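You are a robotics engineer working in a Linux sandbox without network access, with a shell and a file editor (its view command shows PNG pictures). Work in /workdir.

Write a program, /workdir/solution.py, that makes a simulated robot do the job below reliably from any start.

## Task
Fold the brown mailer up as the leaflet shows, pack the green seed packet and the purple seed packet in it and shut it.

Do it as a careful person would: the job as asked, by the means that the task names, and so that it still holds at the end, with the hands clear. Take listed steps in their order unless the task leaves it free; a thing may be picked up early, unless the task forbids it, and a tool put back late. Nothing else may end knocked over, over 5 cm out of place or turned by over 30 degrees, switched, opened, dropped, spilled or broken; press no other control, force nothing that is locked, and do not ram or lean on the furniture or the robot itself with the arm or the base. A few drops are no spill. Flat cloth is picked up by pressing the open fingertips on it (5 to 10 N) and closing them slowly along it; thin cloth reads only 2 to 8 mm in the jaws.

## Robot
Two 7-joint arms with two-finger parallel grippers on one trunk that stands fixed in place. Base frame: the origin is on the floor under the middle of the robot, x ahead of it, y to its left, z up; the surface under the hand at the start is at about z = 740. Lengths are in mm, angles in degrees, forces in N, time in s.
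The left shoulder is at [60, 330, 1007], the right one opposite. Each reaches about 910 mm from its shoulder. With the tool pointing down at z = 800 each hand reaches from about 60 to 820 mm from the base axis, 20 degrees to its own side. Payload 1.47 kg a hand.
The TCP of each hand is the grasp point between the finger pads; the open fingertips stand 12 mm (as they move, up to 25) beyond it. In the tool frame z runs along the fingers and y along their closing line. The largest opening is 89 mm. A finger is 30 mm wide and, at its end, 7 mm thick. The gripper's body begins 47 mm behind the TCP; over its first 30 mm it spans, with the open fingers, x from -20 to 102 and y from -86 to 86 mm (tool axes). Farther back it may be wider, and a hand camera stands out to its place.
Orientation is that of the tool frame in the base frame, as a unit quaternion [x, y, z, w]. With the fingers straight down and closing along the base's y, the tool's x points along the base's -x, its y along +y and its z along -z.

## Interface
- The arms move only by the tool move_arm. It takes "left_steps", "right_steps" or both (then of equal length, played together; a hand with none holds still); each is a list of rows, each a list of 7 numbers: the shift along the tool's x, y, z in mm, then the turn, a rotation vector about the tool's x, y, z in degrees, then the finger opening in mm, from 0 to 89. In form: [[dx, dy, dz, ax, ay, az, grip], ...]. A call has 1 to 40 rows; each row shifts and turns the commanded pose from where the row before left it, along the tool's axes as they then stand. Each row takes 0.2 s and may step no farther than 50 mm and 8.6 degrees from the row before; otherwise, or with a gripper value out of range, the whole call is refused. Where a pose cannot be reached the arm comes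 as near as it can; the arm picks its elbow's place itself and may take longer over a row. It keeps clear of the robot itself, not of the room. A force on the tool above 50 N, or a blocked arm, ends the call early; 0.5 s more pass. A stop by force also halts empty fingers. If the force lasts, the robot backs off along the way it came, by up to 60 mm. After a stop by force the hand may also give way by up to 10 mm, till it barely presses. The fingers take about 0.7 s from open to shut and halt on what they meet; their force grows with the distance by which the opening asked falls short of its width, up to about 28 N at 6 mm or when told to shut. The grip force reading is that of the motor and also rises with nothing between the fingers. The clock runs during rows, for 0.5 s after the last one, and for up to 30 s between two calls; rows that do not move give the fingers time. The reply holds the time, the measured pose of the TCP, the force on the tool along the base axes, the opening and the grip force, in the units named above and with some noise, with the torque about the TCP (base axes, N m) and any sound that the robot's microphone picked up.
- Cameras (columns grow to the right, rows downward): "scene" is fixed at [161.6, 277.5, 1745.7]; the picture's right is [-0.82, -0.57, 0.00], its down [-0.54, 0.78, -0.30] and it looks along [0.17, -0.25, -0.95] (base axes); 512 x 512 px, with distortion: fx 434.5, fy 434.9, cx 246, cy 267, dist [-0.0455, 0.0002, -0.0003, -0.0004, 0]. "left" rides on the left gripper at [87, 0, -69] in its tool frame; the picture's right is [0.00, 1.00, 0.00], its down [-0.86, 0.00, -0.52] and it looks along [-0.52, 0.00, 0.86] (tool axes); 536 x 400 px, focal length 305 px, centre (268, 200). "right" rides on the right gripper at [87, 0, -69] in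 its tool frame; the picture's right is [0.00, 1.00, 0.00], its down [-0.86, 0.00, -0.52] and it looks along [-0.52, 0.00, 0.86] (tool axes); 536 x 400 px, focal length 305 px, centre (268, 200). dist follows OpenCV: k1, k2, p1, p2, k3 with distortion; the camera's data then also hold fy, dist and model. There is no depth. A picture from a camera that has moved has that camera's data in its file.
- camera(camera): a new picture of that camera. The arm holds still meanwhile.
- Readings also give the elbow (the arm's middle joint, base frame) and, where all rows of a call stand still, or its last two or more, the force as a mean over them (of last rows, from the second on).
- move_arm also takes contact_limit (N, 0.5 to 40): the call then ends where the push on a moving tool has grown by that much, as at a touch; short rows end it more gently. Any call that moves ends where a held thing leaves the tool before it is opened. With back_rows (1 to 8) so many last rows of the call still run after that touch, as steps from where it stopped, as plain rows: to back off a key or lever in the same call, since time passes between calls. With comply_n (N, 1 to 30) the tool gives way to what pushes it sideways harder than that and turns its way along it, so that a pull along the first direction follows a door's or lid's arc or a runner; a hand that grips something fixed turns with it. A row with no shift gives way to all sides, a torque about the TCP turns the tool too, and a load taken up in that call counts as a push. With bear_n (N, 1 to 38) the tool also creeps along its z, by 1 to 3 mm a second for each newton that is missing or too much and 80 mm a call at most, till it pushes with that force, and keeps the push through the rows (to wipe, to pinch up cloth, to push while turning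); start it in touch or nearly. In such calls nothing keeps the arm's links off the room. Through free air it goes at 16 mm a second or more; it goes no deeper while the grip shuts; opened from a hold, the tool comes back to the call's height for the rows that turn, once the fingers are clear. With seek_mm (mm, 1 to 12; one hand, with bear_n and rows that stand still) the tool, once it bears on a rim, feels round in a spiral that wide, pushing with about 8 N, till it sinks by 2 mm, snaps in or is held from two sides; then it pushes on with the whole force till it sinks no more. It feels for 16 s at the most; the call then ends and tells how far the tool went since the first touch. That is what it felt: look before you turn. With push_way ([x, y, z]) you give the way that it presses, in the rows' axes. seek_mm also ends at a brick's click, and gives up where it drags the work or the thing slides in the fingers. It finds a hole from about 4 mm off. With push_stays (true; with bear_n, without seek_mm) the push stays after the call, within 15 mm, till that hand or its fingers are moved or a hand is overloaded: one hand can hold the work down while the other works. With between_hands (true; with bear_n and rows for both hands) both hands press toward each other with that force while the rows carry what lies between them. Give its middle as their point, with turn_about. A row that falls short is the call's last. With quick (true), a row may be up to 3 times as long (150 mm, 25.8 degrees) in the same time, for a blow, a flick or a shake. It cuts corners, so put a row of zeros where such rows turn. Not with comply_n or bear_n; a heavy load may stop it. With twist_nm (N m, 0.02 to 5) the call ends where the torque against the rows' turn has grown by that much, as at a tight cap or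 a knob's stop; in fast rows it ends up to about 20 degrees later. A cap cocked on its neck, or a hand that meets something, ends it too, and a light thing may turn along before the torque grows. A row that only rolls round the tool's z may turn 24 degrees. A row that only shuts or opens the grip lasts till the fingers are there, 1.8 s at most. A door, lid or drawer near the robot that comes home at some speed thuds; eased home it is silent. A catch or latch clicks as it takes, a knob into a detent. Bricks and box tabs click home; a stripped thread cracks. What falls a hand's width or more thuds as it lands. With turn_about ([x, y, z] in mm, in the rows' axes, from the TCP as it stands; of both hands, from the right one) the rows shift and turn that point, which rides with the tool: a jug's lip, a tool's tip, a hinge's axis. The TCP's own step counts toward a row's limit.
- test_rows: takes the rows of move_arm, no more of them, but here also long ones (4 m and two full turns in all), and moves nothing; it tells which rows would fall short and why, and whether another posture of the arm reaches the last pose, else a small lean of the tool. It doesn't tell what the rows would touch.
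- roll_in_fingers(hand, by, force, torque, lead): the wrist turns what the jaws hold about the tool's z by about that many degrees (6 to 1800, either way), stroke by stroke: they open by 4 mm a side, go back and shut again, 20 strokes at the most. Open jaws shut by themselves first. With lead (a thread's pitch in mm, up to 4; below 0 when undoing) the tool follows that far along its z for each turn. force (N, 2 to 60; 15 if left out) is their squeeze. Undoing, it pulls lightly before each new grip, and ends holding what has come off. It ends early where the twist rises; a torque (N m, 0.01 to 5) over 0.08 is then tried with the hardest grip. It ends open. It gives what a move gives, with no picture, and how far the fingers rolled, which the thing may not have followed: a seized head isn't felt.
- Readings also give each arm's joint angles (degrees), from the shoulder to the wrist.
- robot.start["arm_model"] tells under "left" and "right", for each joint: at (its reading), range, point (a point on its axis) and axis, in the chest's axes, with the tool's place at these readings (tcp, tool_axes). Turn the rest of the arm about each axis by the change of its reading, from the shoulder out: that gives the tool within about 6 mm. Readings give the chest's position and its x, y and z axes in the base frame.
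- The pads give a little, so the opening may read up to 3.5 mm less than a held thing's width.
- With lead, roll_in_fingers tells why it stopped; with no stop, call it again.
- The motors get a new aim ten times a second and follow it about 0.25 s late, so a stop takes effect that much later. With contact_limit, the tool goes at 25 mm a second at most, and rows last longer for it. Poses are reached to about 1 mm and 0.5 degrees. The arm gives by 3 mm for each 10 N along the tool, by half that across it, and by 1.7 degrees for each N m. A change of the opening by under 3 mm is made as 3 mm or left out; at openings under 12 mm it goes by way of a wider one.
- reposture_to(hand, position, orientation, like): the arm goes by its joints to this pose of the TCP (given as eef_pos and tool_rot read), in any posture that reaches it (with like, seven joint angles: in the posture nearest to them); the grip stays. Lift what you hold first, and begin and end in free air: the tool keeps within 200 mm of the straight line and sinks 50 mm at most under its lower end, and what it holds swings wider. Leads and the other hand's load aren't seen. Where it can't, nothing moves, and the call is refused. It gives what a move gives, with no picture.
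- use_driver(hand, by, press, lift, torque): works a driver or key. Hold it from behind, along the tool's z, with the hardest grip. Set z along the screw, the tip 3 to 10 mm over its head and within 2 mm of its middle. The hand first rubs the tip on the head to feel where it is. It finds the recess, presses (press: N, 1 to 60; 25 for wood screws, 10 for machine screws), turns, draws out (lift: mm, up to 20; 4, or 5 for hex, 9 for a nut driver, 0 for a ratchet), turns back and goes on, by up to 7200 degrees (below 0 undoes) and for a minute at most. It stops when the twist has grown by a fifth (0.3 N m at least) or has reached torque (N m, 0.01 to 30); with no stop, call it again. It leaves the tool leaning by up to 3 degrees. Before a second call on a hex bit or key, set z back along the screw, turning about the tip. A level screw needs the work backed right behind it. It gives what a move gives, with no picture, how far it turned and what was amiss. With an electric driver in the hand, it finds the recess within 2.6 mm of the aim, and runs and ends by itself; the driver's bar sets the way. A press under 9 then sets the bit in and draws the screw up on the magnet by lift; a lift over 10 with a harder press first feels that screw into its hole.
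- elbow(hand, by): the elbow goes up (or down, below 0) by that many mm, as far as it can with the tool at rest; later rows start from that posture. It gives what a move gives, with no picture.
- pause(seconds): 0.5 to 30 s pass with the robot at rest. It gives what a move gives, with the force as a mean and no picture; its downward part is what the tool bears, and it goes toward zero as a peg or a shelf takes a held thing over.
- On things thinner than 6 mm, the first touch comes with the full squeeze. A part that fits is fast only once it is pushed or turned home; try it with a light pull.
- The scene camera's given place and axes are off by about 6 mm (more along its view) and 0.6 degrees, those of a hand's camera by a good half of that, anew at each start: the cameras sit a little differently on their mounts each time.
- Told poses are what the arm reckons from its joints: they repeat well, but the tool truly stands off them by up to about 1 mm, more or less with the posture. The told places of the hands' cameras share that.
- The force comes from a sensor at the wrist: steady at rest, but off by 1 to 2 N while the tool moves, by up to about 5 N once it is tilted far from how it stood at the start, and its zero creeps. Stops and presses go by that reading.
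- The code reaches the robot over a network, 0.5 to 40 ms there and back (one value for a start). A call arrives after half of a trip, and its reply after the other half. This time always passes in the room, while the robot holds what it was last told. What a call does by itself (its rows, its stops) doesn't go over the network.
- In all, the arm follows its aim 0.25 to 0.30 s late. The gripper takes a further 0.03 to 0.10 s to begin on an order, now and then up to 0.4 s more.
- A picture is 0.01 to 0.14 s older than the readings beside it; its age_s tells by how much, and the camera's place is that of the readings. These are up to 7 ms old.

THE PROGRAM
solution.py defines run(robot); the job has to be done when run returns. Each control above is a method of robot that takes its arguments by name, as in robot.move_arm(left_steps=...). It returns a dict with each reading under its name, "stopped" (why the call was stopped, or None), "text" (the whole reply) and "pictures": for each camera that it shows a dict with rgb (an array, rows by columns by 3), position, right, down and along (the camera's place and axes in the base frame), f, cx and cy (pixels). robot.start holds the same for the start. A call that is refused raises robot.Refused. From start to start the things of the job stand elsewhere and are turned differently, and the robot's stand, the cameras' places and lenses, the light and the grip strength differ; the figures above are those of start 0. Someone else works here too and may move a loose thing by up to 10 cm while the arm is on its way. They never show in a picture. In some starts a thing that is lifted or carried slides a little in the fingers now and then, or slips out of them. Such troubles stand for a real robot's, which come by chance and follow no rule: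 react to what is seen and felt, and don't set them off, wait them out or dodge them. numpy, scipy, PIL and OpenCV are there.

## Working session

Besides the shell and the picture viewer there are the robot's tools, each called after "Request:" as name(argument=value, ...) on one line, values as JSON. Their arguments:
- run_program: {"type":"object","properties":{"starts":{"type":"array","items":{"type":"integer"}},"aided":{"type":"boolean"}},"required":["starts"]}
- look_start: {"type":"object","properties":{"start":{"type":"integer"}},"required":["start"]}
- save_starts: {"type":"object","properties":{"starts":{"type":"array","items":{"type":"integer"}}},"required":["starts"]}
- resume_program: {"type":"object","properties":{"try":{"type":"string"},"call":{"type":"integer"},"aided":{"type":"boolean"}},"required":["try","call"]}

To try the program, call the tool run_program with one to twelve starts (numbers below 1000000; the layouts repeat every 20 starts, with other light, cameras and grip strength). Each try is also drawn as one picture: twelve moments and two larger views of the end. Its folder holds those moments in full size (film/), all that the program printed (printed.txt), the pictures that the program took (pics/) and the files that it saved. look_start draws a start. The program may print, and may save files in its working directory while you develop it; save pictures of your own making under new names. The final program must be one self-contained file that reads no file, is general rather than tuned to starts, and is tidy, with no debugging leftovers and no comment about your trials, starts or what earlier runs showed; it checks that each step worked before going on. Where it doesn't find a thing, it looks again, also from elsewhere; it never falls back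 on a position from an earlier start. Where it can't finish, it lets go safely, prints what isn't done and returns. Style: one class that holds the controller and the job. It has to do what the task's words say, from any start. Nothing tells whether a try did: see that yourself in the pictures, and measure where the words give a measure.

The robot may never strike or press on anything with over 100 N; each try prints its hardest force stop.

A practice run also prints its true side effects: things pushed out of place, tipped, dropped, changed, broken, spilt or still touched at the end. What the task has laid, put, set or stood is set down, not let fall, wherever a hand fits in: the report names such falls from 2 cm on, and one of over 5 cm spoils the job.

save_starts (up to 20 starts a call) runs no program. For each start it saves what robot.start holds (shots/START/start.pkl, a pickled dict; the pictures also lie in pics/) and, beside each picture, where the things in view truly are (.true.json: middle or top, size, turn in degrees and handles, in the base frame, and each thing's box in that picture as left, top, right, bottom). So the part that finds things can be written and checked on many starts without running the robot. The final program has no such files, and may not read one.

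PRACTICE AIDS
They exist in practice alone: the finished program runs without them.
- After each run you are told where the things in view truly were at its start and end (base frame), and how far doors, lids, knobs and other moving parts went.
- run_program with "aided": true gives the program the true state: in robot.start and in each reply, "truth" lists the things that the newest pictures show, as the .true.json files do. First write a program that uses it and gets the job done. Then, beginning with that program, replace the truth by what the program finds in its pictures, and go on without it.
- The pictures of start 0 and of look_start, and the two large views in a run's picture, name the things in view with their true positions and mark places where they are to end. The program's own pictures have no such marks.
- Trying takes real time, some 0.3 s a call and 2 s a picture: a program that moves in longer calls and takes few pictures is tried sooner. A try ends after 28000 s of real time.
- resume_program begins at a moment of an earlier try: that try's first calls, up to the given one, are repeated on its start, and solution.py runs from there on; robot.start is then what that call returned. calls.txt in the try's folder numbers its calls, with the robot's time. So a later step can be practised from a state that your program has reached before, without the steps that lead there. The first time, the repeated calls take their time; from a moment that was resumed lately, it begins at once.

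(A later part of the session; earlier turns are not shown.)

```bash
cd /workdir; cat src/d2_finding.py
```

```text
    def glance(self, hand, *folds):
        """Measures the mailer from where the hand stands; folds are (name, low, high) to search.

        False, with nothing changed, if the picture doesn't bear the result out.
        """
        view = self.snap(hand)
        place, angles = self.place, dict(self.angles)
        for moved_away in (False, True):
            if moved_away:
                self.search([view], place, (120, 120, 48))
            self.fit([view], (14, 7))
            for name, low, high in folds:
                self.scan(view, name, low, high)
            if self.fit([view]) > 0.55:
                self.note_packets([view])
                return True
            self.place, self.angles = place, dict(angles)
        return False

    def look(self, hand, *folds):
        """Measures the mailer from above, trying other places if need be."""
        s = SIGN[hand]
        eyes = [(-15, 110 * s, 330), (-100, 130 * s, 330), (-15, 200 * s, 320), (-150, 40 * s, 360), (90, 160 * s, 350)]
        if not self.duty[OTHER[hand]]:
            self.withdraw(OTHER[hand])
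        for first in range(3):
            poses = [self.world(looking(vec(*eye), (0, 35 * s, 20), azimuth * s))
                     for eye in eyes[first:] + eyes[:first] for azimuth in (90, 50, 0, -45)]
            self.travel(hand, *(pose for pose, spare in zip(poses, self.spare(hand, poses)) if spare > 15))
            if self.glance(hand, *folds):
                return
        raise RuntimeError('the mailer is not seen as it should be')

    def overview(self, sides, x=440):
        """Pictures of the table from high up, each hand at the given y."""
        views = []
        for hand, y in sides.items():
            eye = vec(x, y, self.table + 450)
            self.travel(hand, *(looking(eye, eye - Z, azimuth, 89) for azimuth in (0, 30, -30)))
            views.append(self.snap(hand))
            self.set_grip(hand, 0)
            views.append(self.snap(hand))
        return views

    def survey(self):
        """Finds the flat blank, calibrates both cameras on it, and maps the table."""
        views = []
        self.place = None
        for hand in SIGN:
            self.straighten(hand, self.home(hand))
        for left, right, x in ((270, -150, 440), (80, -330, 520), (450, 20, 520)):
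            views += self.overview({'right': right, 'left': left} if right < 0 else {'left': left, 'right': right}, x)
            self.search(views[::2], vec(450, 50, 0), (280, 460, 180))
            if self.fit(views[::2], (14, 9, 6)) > 0.3:
                break
            self.place = None
        else:
            raise RuntimeError('no flat mailer in sight')
        self.angles = dict.fromkeys(NAMES, 0.0)
        for hand in SIGN:
            self.withdraw(OTHER[hand])
            shoulder, middle = self.arms[hand]['point'][0], self.world((vec(60, 0, 330), np.eye(3), 0))[0]
            away = (middle - shoulder) * (1, 1, 0)
            eye = middle - max(0, np.linalg.norm(away) - 560) * unit(away)
            for way in (-1, 1):
                self.travel(hand, *(looking(eye, eye - Z, bearing(away) + way * a) for a in (70, 50, 30)))
                views.append(self.snap(hand))
        self.balance(views)
        self.survey_views = views
        self.calibrate()
        self.blocked[:] = True
        self.note_packets(views)
        self.map_table(views)

    def balance(self, views):
        """Takes each camera's colour cast out, by the colour of the card."""
        points = carried(self.shape(), FACE_PANEL, FACE_POINT)
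        for hand in SIGN:
            colours = []
            for view in (v for v in views if v['hand'] == hand):
                pixels = self.project(view, points)
                pixels = np.round(pixels[sample(view['card'], pixels) > 0.99]).astype(int)
                colours += list(view['rgb'][pixels[:, 1], pixels[:, 0]])
            if len(colours) > 50:
                self.white[hand] = vec(175, 145, 103) / np.median(colours, axis=0)
        for view in views:
            self.develop(view)

    def calibrate(self):
        if self.fit(self.survey_views, (12, 9, 6, 4, 3), calibrate=True) < 0.75:
            self.mount = {hand: np.zeros(6) for hand in SIGN}
            raise RuntimeError('the pictures of the blank do not agree')

    def map_table(self, views):
        """Marks as blocked all that no view shows to be bare table, mailer or packet."""
        floor = np.dstack([MAP_POINTS, np.full(self.blocked.shape, self.table)])
        bare = np.any([sample(view['table'], self.project(view, floor)) > 0.9 for view in views], axis=0)
        bare = cv2.morphologyEx(np.uint8(bare), cv2.MORPH_OPEN, np.ones((2, 2), np.uint8)) > 0
        own = distance_to(map_of(np.vstack([mailer_points(self.shape())]
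                                           + [packet_points(p) for p in self.packets.values()]))) < 13
        free = cv2.morphologyEx(np.uint8(bare | own), cv2.MORPH_CLOSE, np.ones((5, 5), np.uint8))
        parts = cv2.connectedComponents(free)[1]
        free = parts == map_value(parts, self.place)
        top = cv2.fillConvexPoly(np.zeros(free.shape, np.uint8), cv2.convexHull(cv2.findNonZero(np.uint8(free & bare))), 1)
        # Between the robot and the table's front edge there is neither table nor obstacle.
        front = np.where(top.any(0), top.argmax(0), len(top))
        front = np.minimum(front, np.median(front[front < len(top)]) + 4)
        self.support = distance_to(top == 0) > 8
        self.blocked = ~free & (np.arange(len(top))[:, None] > front + 1)
        self.heights = self.height_map(0)

    def height_map(self, margin):
        """How high the hands must keep: things near free table count as low, those further in as tall."""
        inside = distance_to(distance_to(self.blocked) > margin)
        return np.where(inside > 0, np.clip(1.4 * inside, 100, 260), -2.0)

    def with_packets(self, heights, margin=5):
        held = list(self.load.values()) + self.packed
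        loose = [packet_points(place) for colour, place in self.packets.items() if colour not in held]
        if not loose:
            return heights
        return np.maximum(heights, np.where(distance_to(map_of(np.vstack(loose))) <= margin, PACKET[2], -2))

    def packet_overlap(self, view, outline, middle, axes):
        """Intersection over union of a blob's outline and a packet's, as the view would show it."""
        hull = cv2.convexHull(np.float32(self.project(view, middle + (CORNERS * PACKET / 2) @ axes.T)))
        shared = cv2.intersectConvexConvex(hull, outline)[0]
        return shared / (cv2.contourArea(hull) + cv2.contourArea(outline) - shared + 1e-9)

    @staticmethod
    def blobs(view, colour):
        """Convex outlines of the patches of a colour."""
        mask = cv2.morphologyEx(np.uint8(view[colour]), cv2.MORPH_OPEN, np.ones((2, 2), np.uint8))
        mask = cv2.morphologyEx(mask, cv2.MORPH_CLOSE, np.ones((7, 7), np.uint8))
        hulls = map(cv2.convexHull, cv2.findContours(mask, cv2.RETR_EXTERNAL, cv2.CHAIN_APPROX_SIMPLE)[0])
        return [np.float32(hull) for hull in hulls if cv2.contourArea(hull) > 600]

    @staticmethod
    def climb(score, start, step):
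        """The values near start with the best score, and that score."""
        simplex = start + np.vstack([np.zeros(len(start)), np.diag(step)])
        best = minimize(lambda v: -score(v), start, method='Nelder-Mead',
                        options=dict(initial_simplex=simplex, xatol=0.2, fatol=1e-3))
        return best.x, -best.fun

    def in_mailer(self, x, y):
        return (turn(Z, -self.place[2]) @ vec(x - self.place[0], y - self.place[1], 0))[:2]

    def in_box(self, x, y):
        return bool(np.all(np.abs(self.in_mailer(x, y)) < (49, 72)))

    def floor_at(self, x, y):
        """The height of what a packet lies on there."""
        return self.table + self.in_box(x, y) * (CARD + PACKET[2] * len(self.packed))

    def find_packet(self, view, colour):
        """(match, place) for each packet of a colour that a view shows lying flat, the best first."""
        found = []
        for outline in self.blobs(view, colour):
            corners = outline.reshape(-1, 2)
            middle = corners.mean(0)
            ray = vec(*(middle - (view['cx'], view['cy'])) / view['f'], 1) @ view['axes']
            x, y = self.place[:2]
            for _ in range(2):
                z = self.floor_at(x, y) + PACKET[2] / 2
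                x, y, _ = view['position'] + ray * (z - view['position'][2]) / min(ray[2], -0.1)
            ring = middle + (corners - middle) * 1.25
            if sum(sample(view[key], ring) for key in ('table', 'card')).mean() < 0.5 and not self.in_box(x, y):
                continue

            def score(v):
                return self.packet_overlap(view, outline, vec(v[0], v[1], z), turn(Z, v[2]))

            start = max((vec(x, y, yaw) for yaw in range(0, 180, 20)), key=score)
            if score(start) > 0.4:
                place, match = self.climb(score, start, (6, 6, 10))
                if match > (0.7 if self.in_box(x, y) else 0.84):
                    found.append((match, place))
        return sorted(found, key=lambda f: -f[0])

    def note_packets(self, views):
        """Keeps the places of the loose packets up to date."""
        for colour in COLOURS:
            if colour not in self.packed and colour not in self.load.values():
                found = [f for view in views for f in self.find_packet(view, colour)]
                if found:
                    self.packets[colour] = max(found, key=lambda f: f[0])[1]

    # --------------------------------------------------------------------------- planning

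    def postures(self, hand, poses, places):
        """For mailer-frame poses at each place: the degrees to spare, and the forearm in that frame."""
        turns, origins = turn(Z, places[:, 2])[:, None], places * (1, 1, 0) + self.table * Z
        positions = spread(np.array([p[0] for p in poses]), places) + self.table * Z
        joints, spare = self.solve(hand, positions.reshape(-1, 3),
                                   (turns @ np.array([p[1] for p in poses])).reshape(-1, 3, 3))
        spare = spare.reshape(len(places), -1).min(1)
        spare[np.ptp(joints[:, 6].reshape(len(places), -1), axis=1) > 150] = -1
        links = self.forearm(hand, joints).reshape(len(places), len(poses), -1, 3)
        return spare, (links - origins[:, None, None]) @ turns

    def workable(self, hand, strokes, places, least):
        """Those places at which the arms can make the strokes, with so many degrees and mm to spare."""
        for poses, hold in strokes:
            if not len(places):
                break
            spare, links = self.postures(hand, poses, places)
            if hold:
                other_spare, other_links = self.postures(OTHER[hand], [hold], places)
                rooms = [arm_room(hand_boxes(pose), links[:, k], hand_boxes(hold), other_links[:, 0]) - 10
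                         for k, pose in enumerate(poses)]
                spare = np.min([spare, other_spare, *rooms], axis=0)
            places = places[spare > least]
        return places

    def is_flat(self):
        return self.angles['front wall'] < 45

    def carriers(self, place):
        """The hands that can take the mailer to a place: both while it is flat, else one, or none."""
        places = self.place + np.linspace(0, 1, 4)[:, None] * (place - self.place)
        if self.is_flat():
            return list(SIGN) * (len(self.workable('left', [([slide_hold(1)], slide_hold(-1))], places, 3)) == 4)
        for hand in sorted(SIGN, key=lambda h: (self.duty[h] != 'pinch', -SIGN[h] * place[1])):
            poses = [self.world(wall_pinch(SIGN[hand]), p) for p in places]
            if self.postures(hand, [self.local(pose) for pose in poses], self.place[None])[0][0] > 8:
                return [hand]
        return []

    def best_place(self, step, side, heights, least):
        """(cost, place, points swept) for the nearest place with room and reach for a step, or None."""
        strokes, feet = needs(step, SIGN[side])
        body = mailer_points(folded(self.angles))[::3]
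        cloud = np.vstack([body] + [box_points(hand_boxes(pose), CORNERS)
                                    for poses, hold in strokes for pose in poses + [hold] if pose])
        places = np.vstack([self.place, grid(np.arange(280, 561, 15), np.arange(-200, 361, 15), np.arange(-40, 61, 10))])
        places = places[map_value(self.support, spread(np.c_[feet, np.zeros(len(feet))], places)).all(1)]
        for place in self.shunned:
            places = places[apart(places, place) > 45]
        for points in (cloud[::7], cloud):
            places = places[(points[:, 2] + 1 > map_value(heights, spread(points, places))).all(1)]
        for batch in np.array_split(places[np.argsort(apart(places, self.place))], len(places) // 60 + 1):
            for place in self.workable(side, strokes, batch, least):
                # On its way the flat blank may turn less than the hands do.
                shares = np.linspace(0, 1, 6)[:, None]
                shares = np.vstack([shares * (1, 1, 1), shares * (0.9, 0.9, 0.6 if self.is_flat() else 1)])
                passed = spread(body, self.place + shares * (place - self.place))
                crossed = (passed[..., 2] < map_value(heights, passed)).sum(1)
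                if apart(place, self.place) == 0 or (crossed.max() <= crossed[0] and self.carriers(place)):
                    return apart(place, self.place), place, np.vstack([*passed, spread(cloud, place)[0]])
        return None

    def station(self, step, sides):
        """Puts the mailer where one of these hands can do a step, and returns that hand.

        Packets that leave no such place are moved out of the way first.
        """
        for spare_packets, margin, least in ((True, 10, 15), (True, 8, 9), (False, 10, 12), (False, 3, 6)):
            heights = self.height_map(margin)
            heights = self.with_packets(heights, margin + 3) if spare_packets else heights
            plans = {side: self.best_place(step, side, heights, least) for side in sides}
            plans = {side: plan for side, plan in plans.items() if plan}
            if plans:
                break
        else:
            raise RuntimeError('there is no room on the table for this step')
        side = min(plans, key=lambda s: plans[s][0] + 60 * (self.duty[s] == 'pinch'))
        cost, place, swept = plans[side]
        if not spare_packets:
            room = distance_to(map_of(swept[swept[:, 2] < PACKET[2] + 8]))
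            for colour in list(self.packets):
                if colour not in self.packed and map_value(room, packet_points(self.packets[colour])).min() < 16:
                    self.park(colour, room, place)
        for _ in range(5):
            if cost < 12 or not self.carriers(place):
                break
            self.bring(place)
            cost = apart(self.place, place)
        if cost > 20:
            raise RuntimeError('the mailer does not follow the hands')
        return side
```

```bash
cd /workdir; sed -n 1,330p src/e_job.py
```

```text
    # ---------------------------------------------------------------- holding the mailer

    def hover(self, hand, pose):
        """Takes a hand to a mailer-frame pose, and makes sure there that the mailer hasn't moved."""
        for _ in range(3):
            place = self.place
            self.travel(hand, self.world(pose))
            if self.duty[OTHER[hand]]:
                return
            if not self.glance(hand):
                self.look(hand)
            elif np.abs(self.place - place).max() < 5:
                self.place = place
                return
        raise RuntimeError('the mailer does not keep its place')

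    def hold(self, hand, pose, push):
        """Presses the mailer down on the table."""
        self.hover(hand, moved(pose, 55 * Z))
        self.go(hand, [moved(pose, 15 * Z)], step=20)
        self.tare(hand)
        self.duty[hand] = 'press'
        self.go(hand, [moved(pose, -8 * Z)], step=4, limit=3)
        self.bear(hand, push)
        return lowest_tip(self.local(self.measured(hand)))[2] - lowest_tip(pose)[2]

    def pinch(self, hand):
        """Takes the front wall between the fingers; the other hand then lets go of it."""
        if self.duty[hand] == 'pinch':
            return
        s = SIGN[hand]
        pose = opened(wall_pinch(s), 40)
        entry = moved(pose, -30 * cosd(self.angles['front wall']) * X)
        self.hover(hand, moved(entry, (0, 14 * s, 60)))
        self.duty[hand] = 'pinch'
        self.ease(hand, [entry], limit=8)
        self.go(hand, [opened(pose, 14)])
        self.tare(hand)
        if not 1.2 < self.set_grip(hand, 0) < 6:
            raise RuntimeError('the fingers missed the front wall')
        self.angles['front wall'] = 90.0
        if self.duty[OTHER[hand]] == 'pinch':
            self.let_go(OTHER[hand])
        self.bear(hand, 8, level=False)

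    def let_go(self, hand):
        if self.duty[hand] == 'pinch':
            self.nudge(hand, 2 * Z)
            self.set_grip(hand, 30)
            self.nudge(hand, (0, 15 * SIGN[hand], 65), step=20)
        elif self.duty[hand]:
            self.bear(hand, 5)
            self.nudge(hand, 45 * Z, step=12)
        self.duty[hand] = None

    def bring(self, place):
        """Slides the mailer to a place: by its front wall, or pressed under both hands while flat."""
        hands = self.carriers(place)
        if len(hands) == 1:
            self.pinch(hands[0])
            self.withdraw(OTHER[hands[0]])
            self.nudge(hands[0], 3 * Z)
        else:
            for hand in hands:
                self.hold(hand, slide_hold(SIGN[hand]), 8)
        places = self.place + np.linspace(0, 1, 7)[1:, None] * (place - self.place)
        self.move({hand: [self.world(self.local(self.aim[hand]), p) for p in places] for hand in hands},
                  step=12, sweep=4)
        self.place = place
        for hand in hands:
            if self.duty[hand] == 'press':
                self.let_go(hand)
            elif self.reading[hand + '_width'] < 1.2:
                raise RuntimeError('the front wall slipped out of the fingers')
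            else:
                self.bear(hand, 8, level=False)
        self.look(self.idle_hand())

    def drive_home(self, hand, poses, most, seconds):
        """Drives a fold on until it resists, and holds it there so that the crease sets."""
        for pose in poses:
            self.go(hand, [pose], step=8)
            if np.linalg.norm(self.force(hand)) > most:
                break
        self.reading = self.robot.pause(seconds=seconds)

    def check(self, name, least):
        if self.angles[name] < least:
            raise RuntimeError(f'the {name} stands at {self.angles[name]:.0f} degrees only')

    # ---------------------------------------------------------------------------- folding

    def fold_front(self, attempt):
        """A pad bites the front wall's edge and lifts it; the finger then folds it well over."""
        if attempt:
            self.look('right', ('front wall', 0, 100))
        hand = self.station('front', SIGN)
        s, holder = SIGN[hand], OTHER[hand]
        height = self.hold(holder, BASE_HOLD, 25) + 0.9
        if abs(height) > 1.5 and not attempt:
            self.table += height
            self.calibrate()
        self.travel(hand, self.world(moved(front_bite(s), (-6, 0, 70))))
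        self.glance(hand)
        if self.angles['front wall'] < 25 and not any(self.lift_edge(hand, bite) for bite in (11, 13, 15)):
            raise RuntimeError('the front wall does not come up')
        start = max(15, self.angles['front wall'] - 15)
        self.go(hand, [moved(front_push(s, start), (-14, 0, 30)), moved(front_push(s, start), -8 * X)], step=15)
        self.tare(hand)
        self.go(hand, [front_push(s, a) for a in np.arange(start, 141, 5)], step=8)
        self.drive_home(hand, [front_push(s, a) for a in (145, 149, 153, 157)], 15, 15 + 5 * attempt)
        self.go(hand, [front_push(s, a) for a in range(145, 60, -10)], step=12)
        self.nudge(hand, 60 * Z)
        self.angles.update({'front wall': 85.0, 'left front ear': -14.0, 'right front ear': -14.0})
        self.look(hand, ('front wall', 0, 100))
        self.check('front wall', 72)
        self.let_go(holder)

    def lift_edge(self, hand, bite):
        """True if the edge has stayed on the pad all the way up."""
        pose = moved(front_bite(SIGN[hand]), -6 * X)
        self.go(hand, [moved(pose, 25 * Z), moved(pose, 5 * Z)], step=15)
        self.tare(hand)
        self.nudge(hand, -6 * Z, step=3)
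        self.bear(hand, 2.5, level=False)
        self.nudge(hand, 6 * X, step=3)
        for _ in range(10):
            push, _, weight = self.force(hand) * (-1, 1, 1)
            missing = bite - (push - 0.5 * max(0, weight))
            if missing < 0.7:
                break
            self.nudge(hand, (min(2, 0.6 * missing), 0, np.clip(0.2 * (weight - 2), -0.5, 0.5)))
        pose = self.local(self.aim[hand])
        self.go(hand, [moved(pose, (60 - 60 * cosd(a), 0, 60 * sind(a) + 1)) for a in (12, 24, 36, 48)], step=20)
        lifted = self.force(hand)[0] < -1.2
        self.nudge(hand, (-38, 0, 0), step=10)
        return lifted

    def fold_back(self, attempt):
        """The crease is broken by swinging the base up; then the wall is pushed well over."""
        self.look('right' if attempt else self.idle_hand(), ('back wall', 0, 100), ('front wall', 40, 100))
        hand = self.station('back', SIGN)
        s, holder = SIGN[hand], OTHER[hand]
        self.pinch(hand)
        self.look(holder)
        if self.angles['back wall'] < 25:
            self.hold(holder, back_hold(-s), 18)
            grasp = moved(self.local(self.aim[hand]), 2 * Z)
            self.go(hand, [base_raised(grasp, a) for a in range(0, 101, 10)], step=15, rest=10)
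            self.go(hand, [base_raised(grasp, a) for a in range(90, 29, -10)], step=15)
            self.let_go(holder)
            self.go(hand, [base_raised(grasp, a) for a in (20, 10, 0)], step=10)
            self.angles['back wall'] = 40.0
            self.look(holder, ('back wall', 0, 70))
            self.check('back wall', 25)
        self.hold(holder, side_hold(-s), 25)
        self.let_go(hand)
        self.look(hand)
        start = min(self.angles['back wall'] - 8, 65)
        entry = back_entry(s, start)
        self.travel(hand, self.world(entry[0]))
        self.go(hand, entry[1:])
        self.tare(hand)
        self.go(hand, [back_push(s, a) for a in np.arange(start, 141, 5)], step=15)
        self.drive_home(hand, [back_push(s, a) for a in (145, 149, 153, 157)], 13, 15 + 5 * attempt)
        self.go(hand, back_retreat(s), step=12)
        self.angles.update({'back wall': 85.0, 'left back ear': -7.0, 'right back ear': -7.0})
        self.look(hand, ('back wall', 20, 100))
        self.check('back wall', 80)
        self.pinch(hand)
        self.let_go(holder)

    def idle_hand(self):
        return min(SIGN, key=lambda hand: (self.duty[hand] is not None, -SIGN[hand] * self.place[1]))

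    def take_up(self, step, sides, *folds):
        """Readies a step on one of these sides: the mailer placed, and pinched by the other hand."""
        hand = self.station(step, sides)
        self.pinch(OTHER[hand])
        self.look(hand, *((f'{hand} {name}', low, high) for name, low, high in folds))
        return hand

    def sides_without(self, part):
        return [side for side in SIGN if f'{side} {part}' not in self.done]

    def fold_ears(self, attempt):
        """A fingertip sweeps each ear of one side almost flat against its wall."""
        if attempt:
            self.look(self.idle_hand())
        hand = self.take_up('ears', self.sides_without('ears'), ('front ear', -50, 120), ('back ear', -50, 120))
        self.turn_ears_in(hand)
        self.done.add(f'{hand} ears')

    def turn_ears_in(self, hand):
        s, ears = SIGN[hand], {f'{hand} back ear': 1, f'{hand} front ear': -1}
        for seconds in (6, 20, 30):
            short = [name for name in ears if self.angles[name] < 85]
            if not short:
                return
            for name in short:
                start = np.clip(self.angles[name] - 25, -60, 30)
                way = [ear_push(s, ears[name], a) for a in (*np.linspace(start, 90, 10), *range(95, 166, 10))]
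                self.travel(hand, self.world(ear_entry(s, ears[name], start)))
                self.go(hand, way[:1], step=15)
                self.go(hand, way[1:], step=10)
                self.reading = self.robot.pause(seconds=seconds)
                self.go(hand, way[-2:9:-1] + [moved(way[10], (0, 15 * s, 5)), moved(way[10], (0, 60 * s, 70))], step=15)
                self.angles[name] = 92.0
            self.look(hand, *((name, -50, 120) for name in ears))
        for name in ears:
            self.check(name, 80)

    def fold_side(self, attempt):
        """Stands one side wall up, rolls its inner wall down over the ears and seats the tab."""
        sides = self.sides_without('side')
        if attempt:
            self.look(self.idle_hand(), *((f'{side} {part}', 0, 100) for side in sides for part in ('wall', 'inner wall')))
        hand = self.take_up('side', sides)
        wall = f'{hand} wall'
        if self.angles[wall] < 30:
            self.look(hand, (f'{hand} front ear', 40, 120), (f'{hand} back ear', 40, 120))
            self.turn_ears_in(hand)
        if self.angles[wall] < LATCHED and len(sides) == 2:
            self.right_back_wall(hand)
        if self.angles[wall] < 30:
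            self.stand_side_up(hand)
        if self.angles[wall] < LATCHED:
            self.roll_side_in(hand, 10 + 5 * attempt)
        self.seat_tab(hand, 3 - len(sides))
        self.done.add(f'{hand} side')

    def right_back_wall(self, hand):
        """While the back wall leans back, its ears stand in the way of the rims."""
        way = back_righting(SIGN[hand])
        self.travel(hand, self.world(way[0]))
        self.go(hand, way[1:], step=15, rest=25)
        self.go(hand, way[-2::-1], step=20)
        self.angles['back wall'] = 85.0

    def stand_side_up(self, hand):
        """The holding hand tips the mailer, so that the other can get under its side."""
        s, holder, wall = SIGN[hand], OTHER[hand], f'{hand} wall'
        sweep, grasp = side_sweep(s), self.local(self.aim[holder])
        self.travel(hand, self.world(moved(sweep[0], 60 * Z)))
        tilted = moved(swung(grasp, -78.5 * s * Y, turn(X, 10 * s)), 2 * Z)
        self.move({hand: [self.world(sweep[0])], holder: [self.world(tilted)]}, step=15, sweep=3)
        self.go(hand, sweep[1:2], step=10)
        self.move({hand: [self.world(sweep[2])], holder: [self.world(grasp)]}, sweep=3)
        self.bear(holder, 12, level=False)
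        self.go(hand, sweep[3:5], step=10)
        self.ease(hand, sweep[5:], limit=15, rest=15)
        self.go(hand, sweep[-2:5:-1] + [side_pose(s, 130, 100, 45, 0), side_pose(s, 170, 130, 45, 0)], step=15)
        self.angles.update({wall: 50.0, f'{hand} rim': 35.0, f'{hand} inner wall': 5.0})
        self.look(hand, (wall, 0, 90), (f'{hand} inner wall', 0, 70))
        self.check(wall, 30)

    def roll_side_in(self, hand, seconds):
        """The rim's crease is set first: it then presses the tab into its slot as that comes over it."""
        s, wall = SIGN[hand], f'{hand} wall'
        catch = side_catch(s)
        self.travel(hand, self.world(moved(catch[0], (0, 10 * s, 55))))
        self.go(hand, catch[:1], step=15)
        self.tare(hand)
        self.ease(hand, catch[1:], limit=15)
        self.drive_home(hand, rim_crease(s), 10, seconds)
        for pose in side_roll(s):
            self.ease(hand, [pose], limit=20, sweep=4)
        self.set_grip(hand, 0)
        self.go(hand, side_clamp(s), sweep=2, rest=1)
        self.set_grip(hand, 25)
        self.nudge(hand, 66 * Z, step=20)
        self.angles.update({f'{hand} {part}': 90.0 for part in ('wall', 'rim', 'inner wall', 'front ear', 'back ear')})
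        self.look(hand, (wall, 30, 94))
        if self.angles[wall] < LATCHED:
            self.angles.update({f'{hand} rim': 55.0, f'{hand} inner wall': 60.0})
            raise RuntimeError(f'the {hand} side springs open again')
        self.angles[wall] = 90.0

    def seat_tab(self, hand, clicks):
        """Presses on the rim till the tab is home, which makes it so many clicks in all."""
        self.travel(hand, *map(self.world, over_rim(SIGN[hand])))
        self.nudge(hand, -27 * Z, step=8)
        self.tare(hand)
        self.bear(hand, 22, level=False)
        if self.clicks < clicks:
            self.bear(hand, 34, level=False)
        self.nudge(hand, 40 * Z, step=15)
        self.angles['back wall'] = 90.0
        self.look(hand, (f'{hand} wall', 30, 94))
        self.check(f'{hand} wall', LATCHED)
        self.angles[f'{hand} wall'] = 90.0

    # ---------------------------------------------------------------------------- packing

    def seek_packet(self, colour):
        """Looks over the table, from several places, for a packet that isn't where it was."""
        self.packets.pop(colour, None)
        for hand, y, x in (('right', -150, 440), ('left', 250, 440), ('right', -300, 520), ('right', 30, 360)):
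            if not self.duty[hand]:
                self.note_packets(self.overview({hand: y}, x))
            if colour in self.packets:
                return
        raise RuntimeError(f'the {colour} packet is not in sight')

    def grips_for(self, colour, hands):
        """(hand, pose) of the grips on a packet that the arms can make, the roomiest first."""
        x, y, yaw = self.packets[colour]
        grips = []
        for hand, way in ((hand, yaw + half) for hand in hands for half in (0, 180)):
            pose = packet_grip(x, y, way, self.floor_at(x, y), 76)
            spare = self.spare(hand, [pose, moved(pose, 70 * Z)]).min()
            corners = box_points(hand_boxes(pose), CORNERS)
            room = min((corners[:, 2] - self.table - map_value(self.heights, corners)).min(), 0)
            room += min(box_distances(hand_boxes(pose), mailer_points(self.shape())).min() - 10, 0) * 10
            if spare > 5:
                far = np.linalg.norm(pose[0] - self.arms[hand]['point'][0])
                grips.append((room + min(spare, 30) - far / 10, hand, pose))
        return [grip[1:] for grip in sorted(grips, key=lambda grip: -grip[0])]

    def pick(self, colour, hands):
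        """Lifts a packet a little with one of these hands, and returns that hand."""
        for height in (70, 110, 55, 150):
            if colour not in self.packets:
                self.seek_packet(colour)
            grips = self.grips_for(colour, hands)
            if not grips:
                raise RuntimeError(f'the {colour} packet is out of reach')
            hand, pose = grips[0]
            self.let_go(hand)
```

```bash
cd /workdir; sed -n 330,600p src/e_job.py; cat dev/tail.py
```

```text
            self.let_go(hand)
            self.travel(hand, *(moved(pose, (height + more) * Z) for more in (0, 40)))
            found = self.find_packet(self.snap(hand), colour)
            if not found:
                del self.packets[colour]
                continue
            x, y, yaw = self.packets[colour] = found[0][1]
            aimed = bearing(pose[1][:, 0])
            grip = packet_grip(x, y, aimed + wrap(2 * (yaw - aimed)) / 2, self.floor_at(x, y), 76)
            if np.linalg.norm(grip[0] - pose[0]) < 20:
                break
        else:
            raise RuntimeError(f'the {colour} packet does not keep its place')
        self.move({hand: [moved(grip, 30 * Z)]}, step=20)
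        if not self.move({hand: [grip]}, limit=6):
            raise RuntimeError(f'the fingers met something at the {colour} packet')
        self.load[hand] = colour
        if abs(self.set_grip(hand, 44) - PACKET[1]) > 5:
            raise RuntimeError(f'the fingers missed the {colour} packet')
        self.seated = self.seat_in_hand(hand)
        self.move({hand: [moved(self.aim[hand], 28 * Z)]}, step=10)
        return hand

    def seat_in_hand(self, hand):
        """How far toward the camera and downward from the fingertips the held packet appears."""
        view, (position, axes, _) = self.snap(hand), self.measured(hand)
        level = axes @ turn(Y, 15)
        middle = position + reach(PACKET[1]) * axes[:, 2] - 2 * level[:, 2]
        patches = self.blobs(view, self.load[hand])
        if not patches or self.reading[hand + '_width'] < PACKET[1] - 6:
            raise RuntimeError('the packet is no longer in the fingers')
        outline = max(patches, key=cv2.contourArea)

        def score(v):
            return self.packet_overlap(view, outline, middle + level @ vec(v[0], 0, v[1]), level @ turn(Y, v[2]))

        return self.climb(score, np.zeros(3), (5, 4, 6))[0][:2]

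    def set_down(self, hand, grip, sunk):
        """Lowers the held packet toward a base-frame grip and lets it go. False if it rests too high."""
        if self.move({hand: [moved(grip, (10 + max(0, sunk)) * Z)]}, limit=4):
            self.move({hand: [moved(grip, -5 * Z)]}, step=3, limit=4)
        if self.measured(hand)[0][2] > grip[0][2] + 15 + max(0, sunk):
            self.move({hand: [moved(self.aim[hand], 12 * Z)]})
            return False
        self.set_grip(hand, 62)
        self.load[hand] = None
        self.move({hand: [moved(self.aim[hand], 75 * Z)]}, step=20)
        return True

    def park(self, colour, room, place):
        """Moves a packet to a free spot; room maps the distance from what must stay clear."""
        hand = self.pick(colour, SIGN)
        taken = self.with_packets(self.heights) > 0
        room = np.minimum.reduce([room, distance_to(taken), distance_to(~self.support) + 10,
                                  distance_to(map_of(mailer_points(self.shape())))])
        spots = MAP_POINTS[::3, ::3][room[::3, ::3] > 60]
        worth = np.minimum(np.linalg.norm(spots - place[:2], axis=1), 380) \
            - 0.3 * np.linalg.norm(spots - self.packets[colour][:2], axis=1)
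        grips = [packet_grip(x, y, bearing(vec(x, y, 0) - self.arms[hand]['point'][0]) + aside, self.table + 6, 44)
                 for x, y in spots[np.argsort(-worth)][:90:3] for aside in (0, 45, -45, 90, -90)]
        goals = [moved(grip, 22 * Z) for grip, room in zip(grips, self.clearances(hand, grips)) if room.min() > 0]
        self.travel(hand, *goals[:20])
        self.set_down(hand, moved(self.aim[hand], -28 * Z), 10)
        self.packets[colour] = vec(*self.aim[hand][0][:2], bearing(self.aim[hand][1][:, 0]))
        self.note_packets([self.snap(hand)])

    def pack(self, attempt):
        """Lays the next packet in the middle of the box, the second on the first."""
        colour = next(c for c in COLOURS if c not in self.packed)
        if attempt:
            self.look(self.idle_hand())
        if colour not in self.packets:
            self.seek_packet(colour)
        hands = sorted({hand for hand, _ in self.grips_for(colour, SIGN)},
                       key=lambda h: -SIGN[h] * (self.packets[colour][1] - self.place[1]))
        inside = self.in_box(*self.packets[colour][:2])
        hand = hands[0] if inside and hands else self.station('pack', hands[:1] or ['right'])
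        for h in SIGN:
            self.let_go(h)
        self.look(OTHER[hand])
        self.pick(colour, [hand])
        self.glance(OTHER[hand])
        self.withdraw(OTHER[hand])
        if not inside:
            self.travel(hand, *(self.world(packet_grip(0, 165 * SIGN[hand], 180, z, 44)) for z in (28, 75)))
        self.lay_in(hand)
        self.packets.pop(colour)
        self.look(hand)
        self.set_grip(hand, 89)
        self.note_packets([self.snap(hand)])
        if colour not in self.packets or np.abs(self.in_mailer(*self.packets[colour][:2]) / (12, 35)).max() > 1:
            raise RuntimeError(f'the {colour} packet does not lie in the middle of the box')
        self.packed.append(colour)

    def lay_in(self, hand):
        """Sets the held packet down in the box, clear of where the flap will come."""
        for _ in range(4):
            along, sunk = self.seat_in_hand(hand) - self.seated
            self.travel(hand, self.world(packet_grip(along - 12, 0, 180, 82 + max(0, sunk), 44)))
            place = self.place
            if self.glance(hand) and apart(self.place, place) > 15:
                continue
            along, sunk = self.seat_in_hand(hand) - self.seated
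            grip = self.world(packet_grip(2 + along, 0, 180, self.floor_at(*self.place[:2]) - self.table, 44))
            self.move({hand: [moved(grip, (self.aim[hand][0][2] - grip[0][2]) * Z)]})
            if self.set_down(hand, grip, sunk):
                return
        raise RuntimeError('the packet does not go in')

    # --------------------------------------------------------------------------- shutting

    def turn_wing_in(self, hand):
        s, name = SIGN[hand], f'{hand} wing'
        for seconds in (5, 20, 30):
            if self.angles[name] >= 89:
                return
            start = np.clip(self.angles[name] - 25, 0, 45)
            way = [wing_push(s, a, self.angles['lid']) for a in (*np.linspace(start, 90, 8), *range(95, 166, 10))]
            entry = moved(way[0], 14 * X)
            self.travel(hand, self.world(moved(entry, (0, 40 * s, 10))))
            self.go(hand, [entry] + way, step=10)
            self.reading = self.robot.pause(seconds=seconds)
            self.go(hand, way[-2:7:-1] + [moved(way[8], (0, 15 * s, 5)), moved(way[8], (0, 70 * s, 45))], step=15)
            self.angles[name] = 93.0
            self.look(hand, ('lid', -30, 30), (name, 0, 120))
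        self.check(name, 86)

    def fold_wing(self, attempt):
        """Folds the first wing; its side is then free for a hand that holds the box by the rim."""
        if attempt:
            self.look(self.idle_hand())
        hand = self.take_up('wing', [OTHER[self.station('lid', SIGN)]], ('wing', 0, 120))
        self.turn_wing_in(hand)
        self.done.add(f'{hand} wing')

    def shut(self, attempt):
        """Folds the other wing, creases the flap, tucks it in and presses the lid home."""
        hand = self.sides_without('wing')[0]
        s, holder = SIGN[hand], OTHER[hand]
        if attempt:
            self.look(hand, ('lid', -50, 94))
        if attempt and self.angles['lid'] < TUCKED:
            self.look(hand, ('flap', 0, 110), (f'{hand} wing', 0, 120))
        if self.angles[f'{hand} wing'] < 45:
            self.station('lid', [hand])
        self.hold(holder, rim_hold(-s), 22)
        self.let_go(hand)
        self.look(hand)
        if self.angles['lid'] < TUCKED:
            self.turn_wing_in(hand)
            if self.angles['flap'] < 45:
                self.crease_flap(hand)
            if self.angles['lid'] < 20:
                self.tip_lid(hand)
            self.tuck(hand)
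        else:
            self.travel(hand, self.world(moved(lid_press(s, 70, 80, 0), 25 * Z)))
        self.press_lid(hand)
        self.let_go(holder)
        self.look(hand, ('lid', 10, 94))
        self.check('lid', TUCKED)
        self.angles['lid'] = 90.0

    def crease_flap(self, hand):
        """Pinches the flap and lays the lid back under it."""
        s, lid = SIGN[hand], self.angles['lid']
        pose = flap_pinch(s, lid, lid + self.angles['flap'], 40)
        self.travel(hand, self.world(moved(pose, -50 * pose[1][:, 2])))
        self.ease(hand, [pose], limit=8)
        if not 1.2 < self.set_grip(hand, 0) < 6:
            raise RuntimeError('the fingers missed the flap')
        tilt = lid + self.angles['flap']
        self.go(hand, [flap_pinch(s, lid + k * (-90 - lid), tilt + k * (30 - tilt)) for k in np.linspace(0, 1, 11)],
                step=12, rest=15)
        self.go(hand, [flap_pinch(s, a, 28) for a in range(-80, -39, 10)], step=15)
        self.set_grip(hand, 30)
        self.move({hand: [moved(self.aim[hand], -50 * self.aim[hand][1][:, 2])]})
        self.angles.update({'lid': -40.0, 'flap': 64.0})
        self.look(hand, ('lid', -70, 20), ('flap', 0, 100))
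        self.check('flap', 45)

    def tip_lid(self, hand):
        """Pushes the lid far enough forward that it stays leaning over the box."""
        start = self.angles['lid']
        entry = moved(lid_push(start), 14 * X)
        self.travel(hand, self.world(moved(entry, 70 * Z)))
        self.go(hand, [entry], step=20)
        self.go(hand, [lid_push(a) for a in np.linspace(start, 70, 10)], step=15, rest=5)
        self.go(hand, [lid_push(a) for a in range(60, 11, -12)] + [moved(lid_push(12), (10, 0, 50))], step=15)
        self.angles['lid'] = 29.0
        self.look(hand, ('lid', -30, 60), ('flap', 30, 100))
        self.check('lid', 18)

    def tuck(self, hand):
        """Guides the flap in behind the front wall while the lid comes down."""
        s, lid, flap = SIGN[hand], self.angles['lid'], self.angles['flap']
        entry = tuck_grip(s, lid, flap, np.interp(lid + flap, (90, 150), (-20, 10)), slack=16)
        self.travel(hand, self.world(moved(entry, 45 * Z)))
        self.ease(hand, [entry], limit=8)
        self.ease(hand, tuck_way(s, lid), step=5, sweep=4)
        self.ease(hand, lid_way(s), step=5, sweep=4)

    def press_lid(self, hand):
        """The height at which the finger comes to rest tells whether the lid is flush."""
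        home = lid_press(SIGN[hand], 93, 80, 0)
        for limit in (6, 9):
            self.go(hand, [home], step=3, limit=limit)
            gap = self.local(self.measured(hand))[0][2] - home[0][2]
            if gap < 6:
                break
        self.nudge(hand, 60 * Z, step=15)
        self.angles.update({'lid': 90.0, 'flap': 90.0})
        if gap >= 6:
            raise RuntimeError('the lid does not go home')

    # ---------------------------------------------------------------------------- the job

    def steps(self):
        return [('find the mailer', lambda attempt: self.survey()),
                ('fold the front wall up', self.fold_front),
                ('fold the back wall up', self.fold_back),
                ('turn the first two ears in', self.fold_ears),
                ('turn the other two ears in', self.fold_ears),
                ('fold the first side', self.fold_side),
                ('fold the second side', self.fold_side),
                ('pack the green packet', self.pack),
                ('pack the purple packet', self.pack),
                ('fold the first wing', self.fold_wing),
                ('shut the lid', self.shut)]

    def perform(self, title, step):
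        """Tries a step several times, each try from a fresh look. True once it has worked."""
        for attempt in range(5):
            try:
                step(attempt)
                self.shunned = []
                return True
            except (RuntimeError, self.robot.Refused) as trouble:
                print(f'{title}: {trouble}')
                self.back_off()
        return False

    def run(self):
        left = self.steps()
        while left and self.perform(*left[0]):
            left.pop(0)
        for hand in SIGN:
            self.withdraw(hand)
        print('Not done: ' + ', '.join(title for title, _ in left) if left else 'The mailer is packed and shut.')


def run(robot):
    Packer(robot).run()


# ======================================================================= development harness
import base64, builtins, pickle, time, traceback, zlib
NOTES = []


def print(*a):
    text = ' '.join(map(str, a)); NOTES.append(text)
    if not text.startswith(('  [', '==', '  calib', '  packets', '    ')) or 'FAILS' in text or 'park' in text or 'thud' in text or ('stopped=' in text and 'held thing' not in text and 'stopped=None' not in text):
        builtins.print(text[:200])

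np.set_printoptions(precision=1, suppress=True, linewidth=200)
TRUE_NAME = {'lid wing': 'wing', 'wall top': 'rim', 'outer wall': 'wall', 'tuck flap': 'flap', 'tuck': 'flap'}
SHORT = lambda n: ''.join(w[0] for w in n.split()).upper().replace('LW', 'LWi' if 'wing' in n else 'LW').replace('RW', 'RWi' if 'wing' in n else 'RW')


def digest(truth):
    things = truth['things'] if isinstance(truth, dict) else (truth or [])
    out = dict(angles={}, packets=[], place=None)
    for t in things:
        n = t['name']
        if n == 'brown mailer':
            out['place'] = vec(*t['centre'][:2], wrap(t['yaw'] + 90)); out['tilt'] = t['tilt']
        elif n == 'seed packet':
            out['packets'].append((*t['centre'], t['yaw'] + 90, t['tilt']))
        elif n.startswith('brown mailer') and 'now' in t:
            n = n[13:]
            for a, b in TRUE_NAME.items():
                n = n.replace(a, b)
            out['angles'][n] = t['now']
    return out


class Proxy:
    def __init__(s, robot, n):
        s.r, s.n, s.start, s.Refused, s.truth, s.t, s.log = robot, n, robot.start, robot.Refused, None, 0, []

    def __getattr__(s, name):
        def call(**k):
            s.n += 1
            r = getattr(s.r, name)(**k)
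            s.t = r.get('time_s', s.t)
            if name == 'camera':
                s.truth = r.get('truth')
            else:
                import inspect
                where = '<'.join(f.function for f in inspect.stack(0)[1:6] if f.function not in ('move', 'go', 'nudge', 'perform', 'run', 'job'))
                s.log.append(f"{s.n} {s.t:.0f}s {where} " + ' | '.join(
                    f"{h[0]} {vec(*r[h + '_eef_pos'])} w{r[h + '_width']:.1f} F{vec(*r[h + '_wrist_force'])}" for h in SIGN) + f" {r.get('stopped') or ''} {'CLICK' * ('click' in r['text'])}")
                if r.get('stopped') and 'contact_limit' not in k or 'heard' in r['text'] or 'out of reach' in r['text']:
                    t = r['text']
                    print(f"  [{s.n}] {where}: stopped={r.get('stopped')}", t[t.find('heard'):][:40].split('\n')[0] if 'heard' in t else '', t[:200] if 'out of reach' in t else '')
            return r
        return call


class Dev(Packer):
    KEYS = ('arms', 'aim', 'zero', 'duty', 'load', 'clicks', 'white', 'mount', 'table', 'blocked', 'support', 'heights', 'place', 'angles', 'packets', 'packed', 'done', 'seated')

    def read_arm(self, hand):
        return None if STATE else super().read_arm(hand)

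    def snap(self, hand):
        view = super().snap(hand)
        view['n'] = self.robot.n
        self.seen.append(dict(n=self.robot.n, hand=hand, hands=view['hands'], truth=digest(self.robot.truth), poses={h: self.measured(h) for h in SIGN},
                              **pickle.loads(pickle.dumps({k: getattr(self, k) for k in ('place', 'angles', 'mount', 'white', 'table', 'packets', 'packed', 'load')}))))
        return view

    def fit(self, *a, **k):
        self.q = super().fit(*a, **k)
        return self.q

    def compare(self, text):
        t = digest(self.robot.truth)
        text += f' q={self.q:.2f} at {self.place}'
        if t['place'] is not None:
            text += f" err {self.place - t['place']}" + (f" tilt {t['tilt']}" if t['tilt'] else '')
        text += ' ' + ' '.join(f"{SHORT(n)}={self.angles[n]:.0f}/{a:.0f}" for n, a in t['angles'].items() if abs(self.angles[n] - a) > (7 if n.endswith(('rim', 'inner wall')) else 3.5) or n in self.asked)
        if not t['angles']:
            text += ' '.join(f"{SHORT(n)}={self.angles[n]:.0f}" for n in self.asked)
        print(text)

    def glance(self, hand, *folds):
        ok = super().glance(hand, *folds)
        self.asked = [f[0] for f in folds]
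        self.seen[-1]['folds'] = folds
        self.compare(f"  [{self.robot.n}] {hand[0]} {'sees' if ok else 'FAILS'}")
        return ok

    def move(self, paths, *a, **k):
        r = super().move(paths, *a, **k)
        import inspect
        stack = [f.function for f in inspect.stack(0)[1:9]]
        if PEEK and set(stack) & set(PEEK) and not {'travel', 'withdraw', 'look', 'pinch', 'bring'} & set(stack):
            hand = next(iter(paths))
            self.robot.camera(camera=hand); t = digest(self.robot.truth); self.seen.append(dict(n=self.robot.n, hand=hand, truth=t, hands=[hand_boxes(self.measured(h)) for h in SIGN],
                **pickle.loads(pickle.dumps({k: getattr(self, k) for k in ('place', 'angles', 'mount', 'white', 'table', 'packets', 'packed', 'load')}))))
            now = {SHORT(n): round(a) for n, a in t['angles'].items()}
            if t['place'] is not None:
                now['at'] = (*np.round(t['place']).astype(int).tolist(), t['tilt'])
            new = {k: v for k, v in now.items() if self.peeked.get(k) != v}; self.peeked.update(now)
            p = self.local(self.measured(hand))
            print(f"    {self.robot.n} {hand[0]} tip{p[0] + p[1][:, 2] * reach(p[2])} w{p[2]:.1f} F{self.force(hand)}", *(f'{k}={v}' for k, v in sorted(new.items())))
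        return r

    def calibrate(self):
        try:
            super().calibrate()
        finally:
            self.asked = []
            self.compare(f"  calibrated table {self.table:.1f} {self.mount['left']} {self.mount['right']}")

    def bring(self, place):
        print(f'  [{self.robot.n}] bring {self.place} -> {place} by {self.carriers(place)}')
        super().bring(place)

    def park(self, colour, *a):
        print(f'  [{self.robot.n}] park {colour} from {self.packets[colour]}')
        super().park(colour, *a)
        print(f'  [{self.robot.n}] parked at {self.packets[colour]}', digest(self.robot.truth)['packets'])

    def seat_in_hand(self, hand):
        r = super().seat_in_hand(hand)
        print(f'  [{self.robot.n}] in hand {vec(*r)}', digest(self.robot.truth)['packets'])
        return r

    def back_off(self):
        print('    ', ' < '.join(f'{f.name}:{f.lineno}' for f in traceback.extract_tb(__import__('sys').exc_info()[2])[:0:-1] if f.name != 'call'), f'[{self.robot.n}]')
        self.fails += 1
        if self.fails > MAX_FAILS:
            raise KeyboardInterrupt
        super().back_off()

    def job(self):
        self.seen, self.fails, self.asked, self.q, first = [], 0, [], 0, 0
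        self.peeked = {}
        if STATE:
            state = pickle.loads(zlib.decompress(base64.b64decode(STATE)))
            first, self.robot.n = state.pop('step'), state.pop('n')
            self.__dict__.update(state)
        try:
            for i, (title, step) in list(enumerate(self.steps()))[first:LAST + 1]:
                print(f'== {i} {title} call {self.robot.n} t={self.robot.t:.0f} cpu={time.process_time():.0f}')
                if not self.perform(title, step):
                    print('GAVE UP'); break
                if self.robot.log[-1].split()[0] != str(self.robot.n):
                    self.reading = self.robot.pause(seconds=0.5)
                pickle.dump({**{k: getattr(self, k) for k in self.KEYS}, 'step': i + 1, 'n': self.robot.n}, open(f'state{i + 1}.pkl', 'wb'))
                if i == 0:
                    print('  packets', self.packets, 'white', self.white)
            else:
                if LAST >= len(self.steps()) - 1:
                    for hand in SIGN:
                        self.withdraw(hand)
                    print(f'ALL DONE t={self.robot.t:.0f} cpu={time.process_time():.0f}')
        except KeyboardInterrupt:
            print('too many failures')
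        except Exception:
            print(traceback.format_exc())
        open('notes.txt', 'w').write('\n'.join(NOTES) + '\n')
        pickle.dump(self.seen, open('seen.pkl', 'wb'))
        open('log.txt', 'w').write('\n'.join(self.robot.log) + '\n')


def run(robot):
    Dev(Proxy(robot, 0)).job()
```

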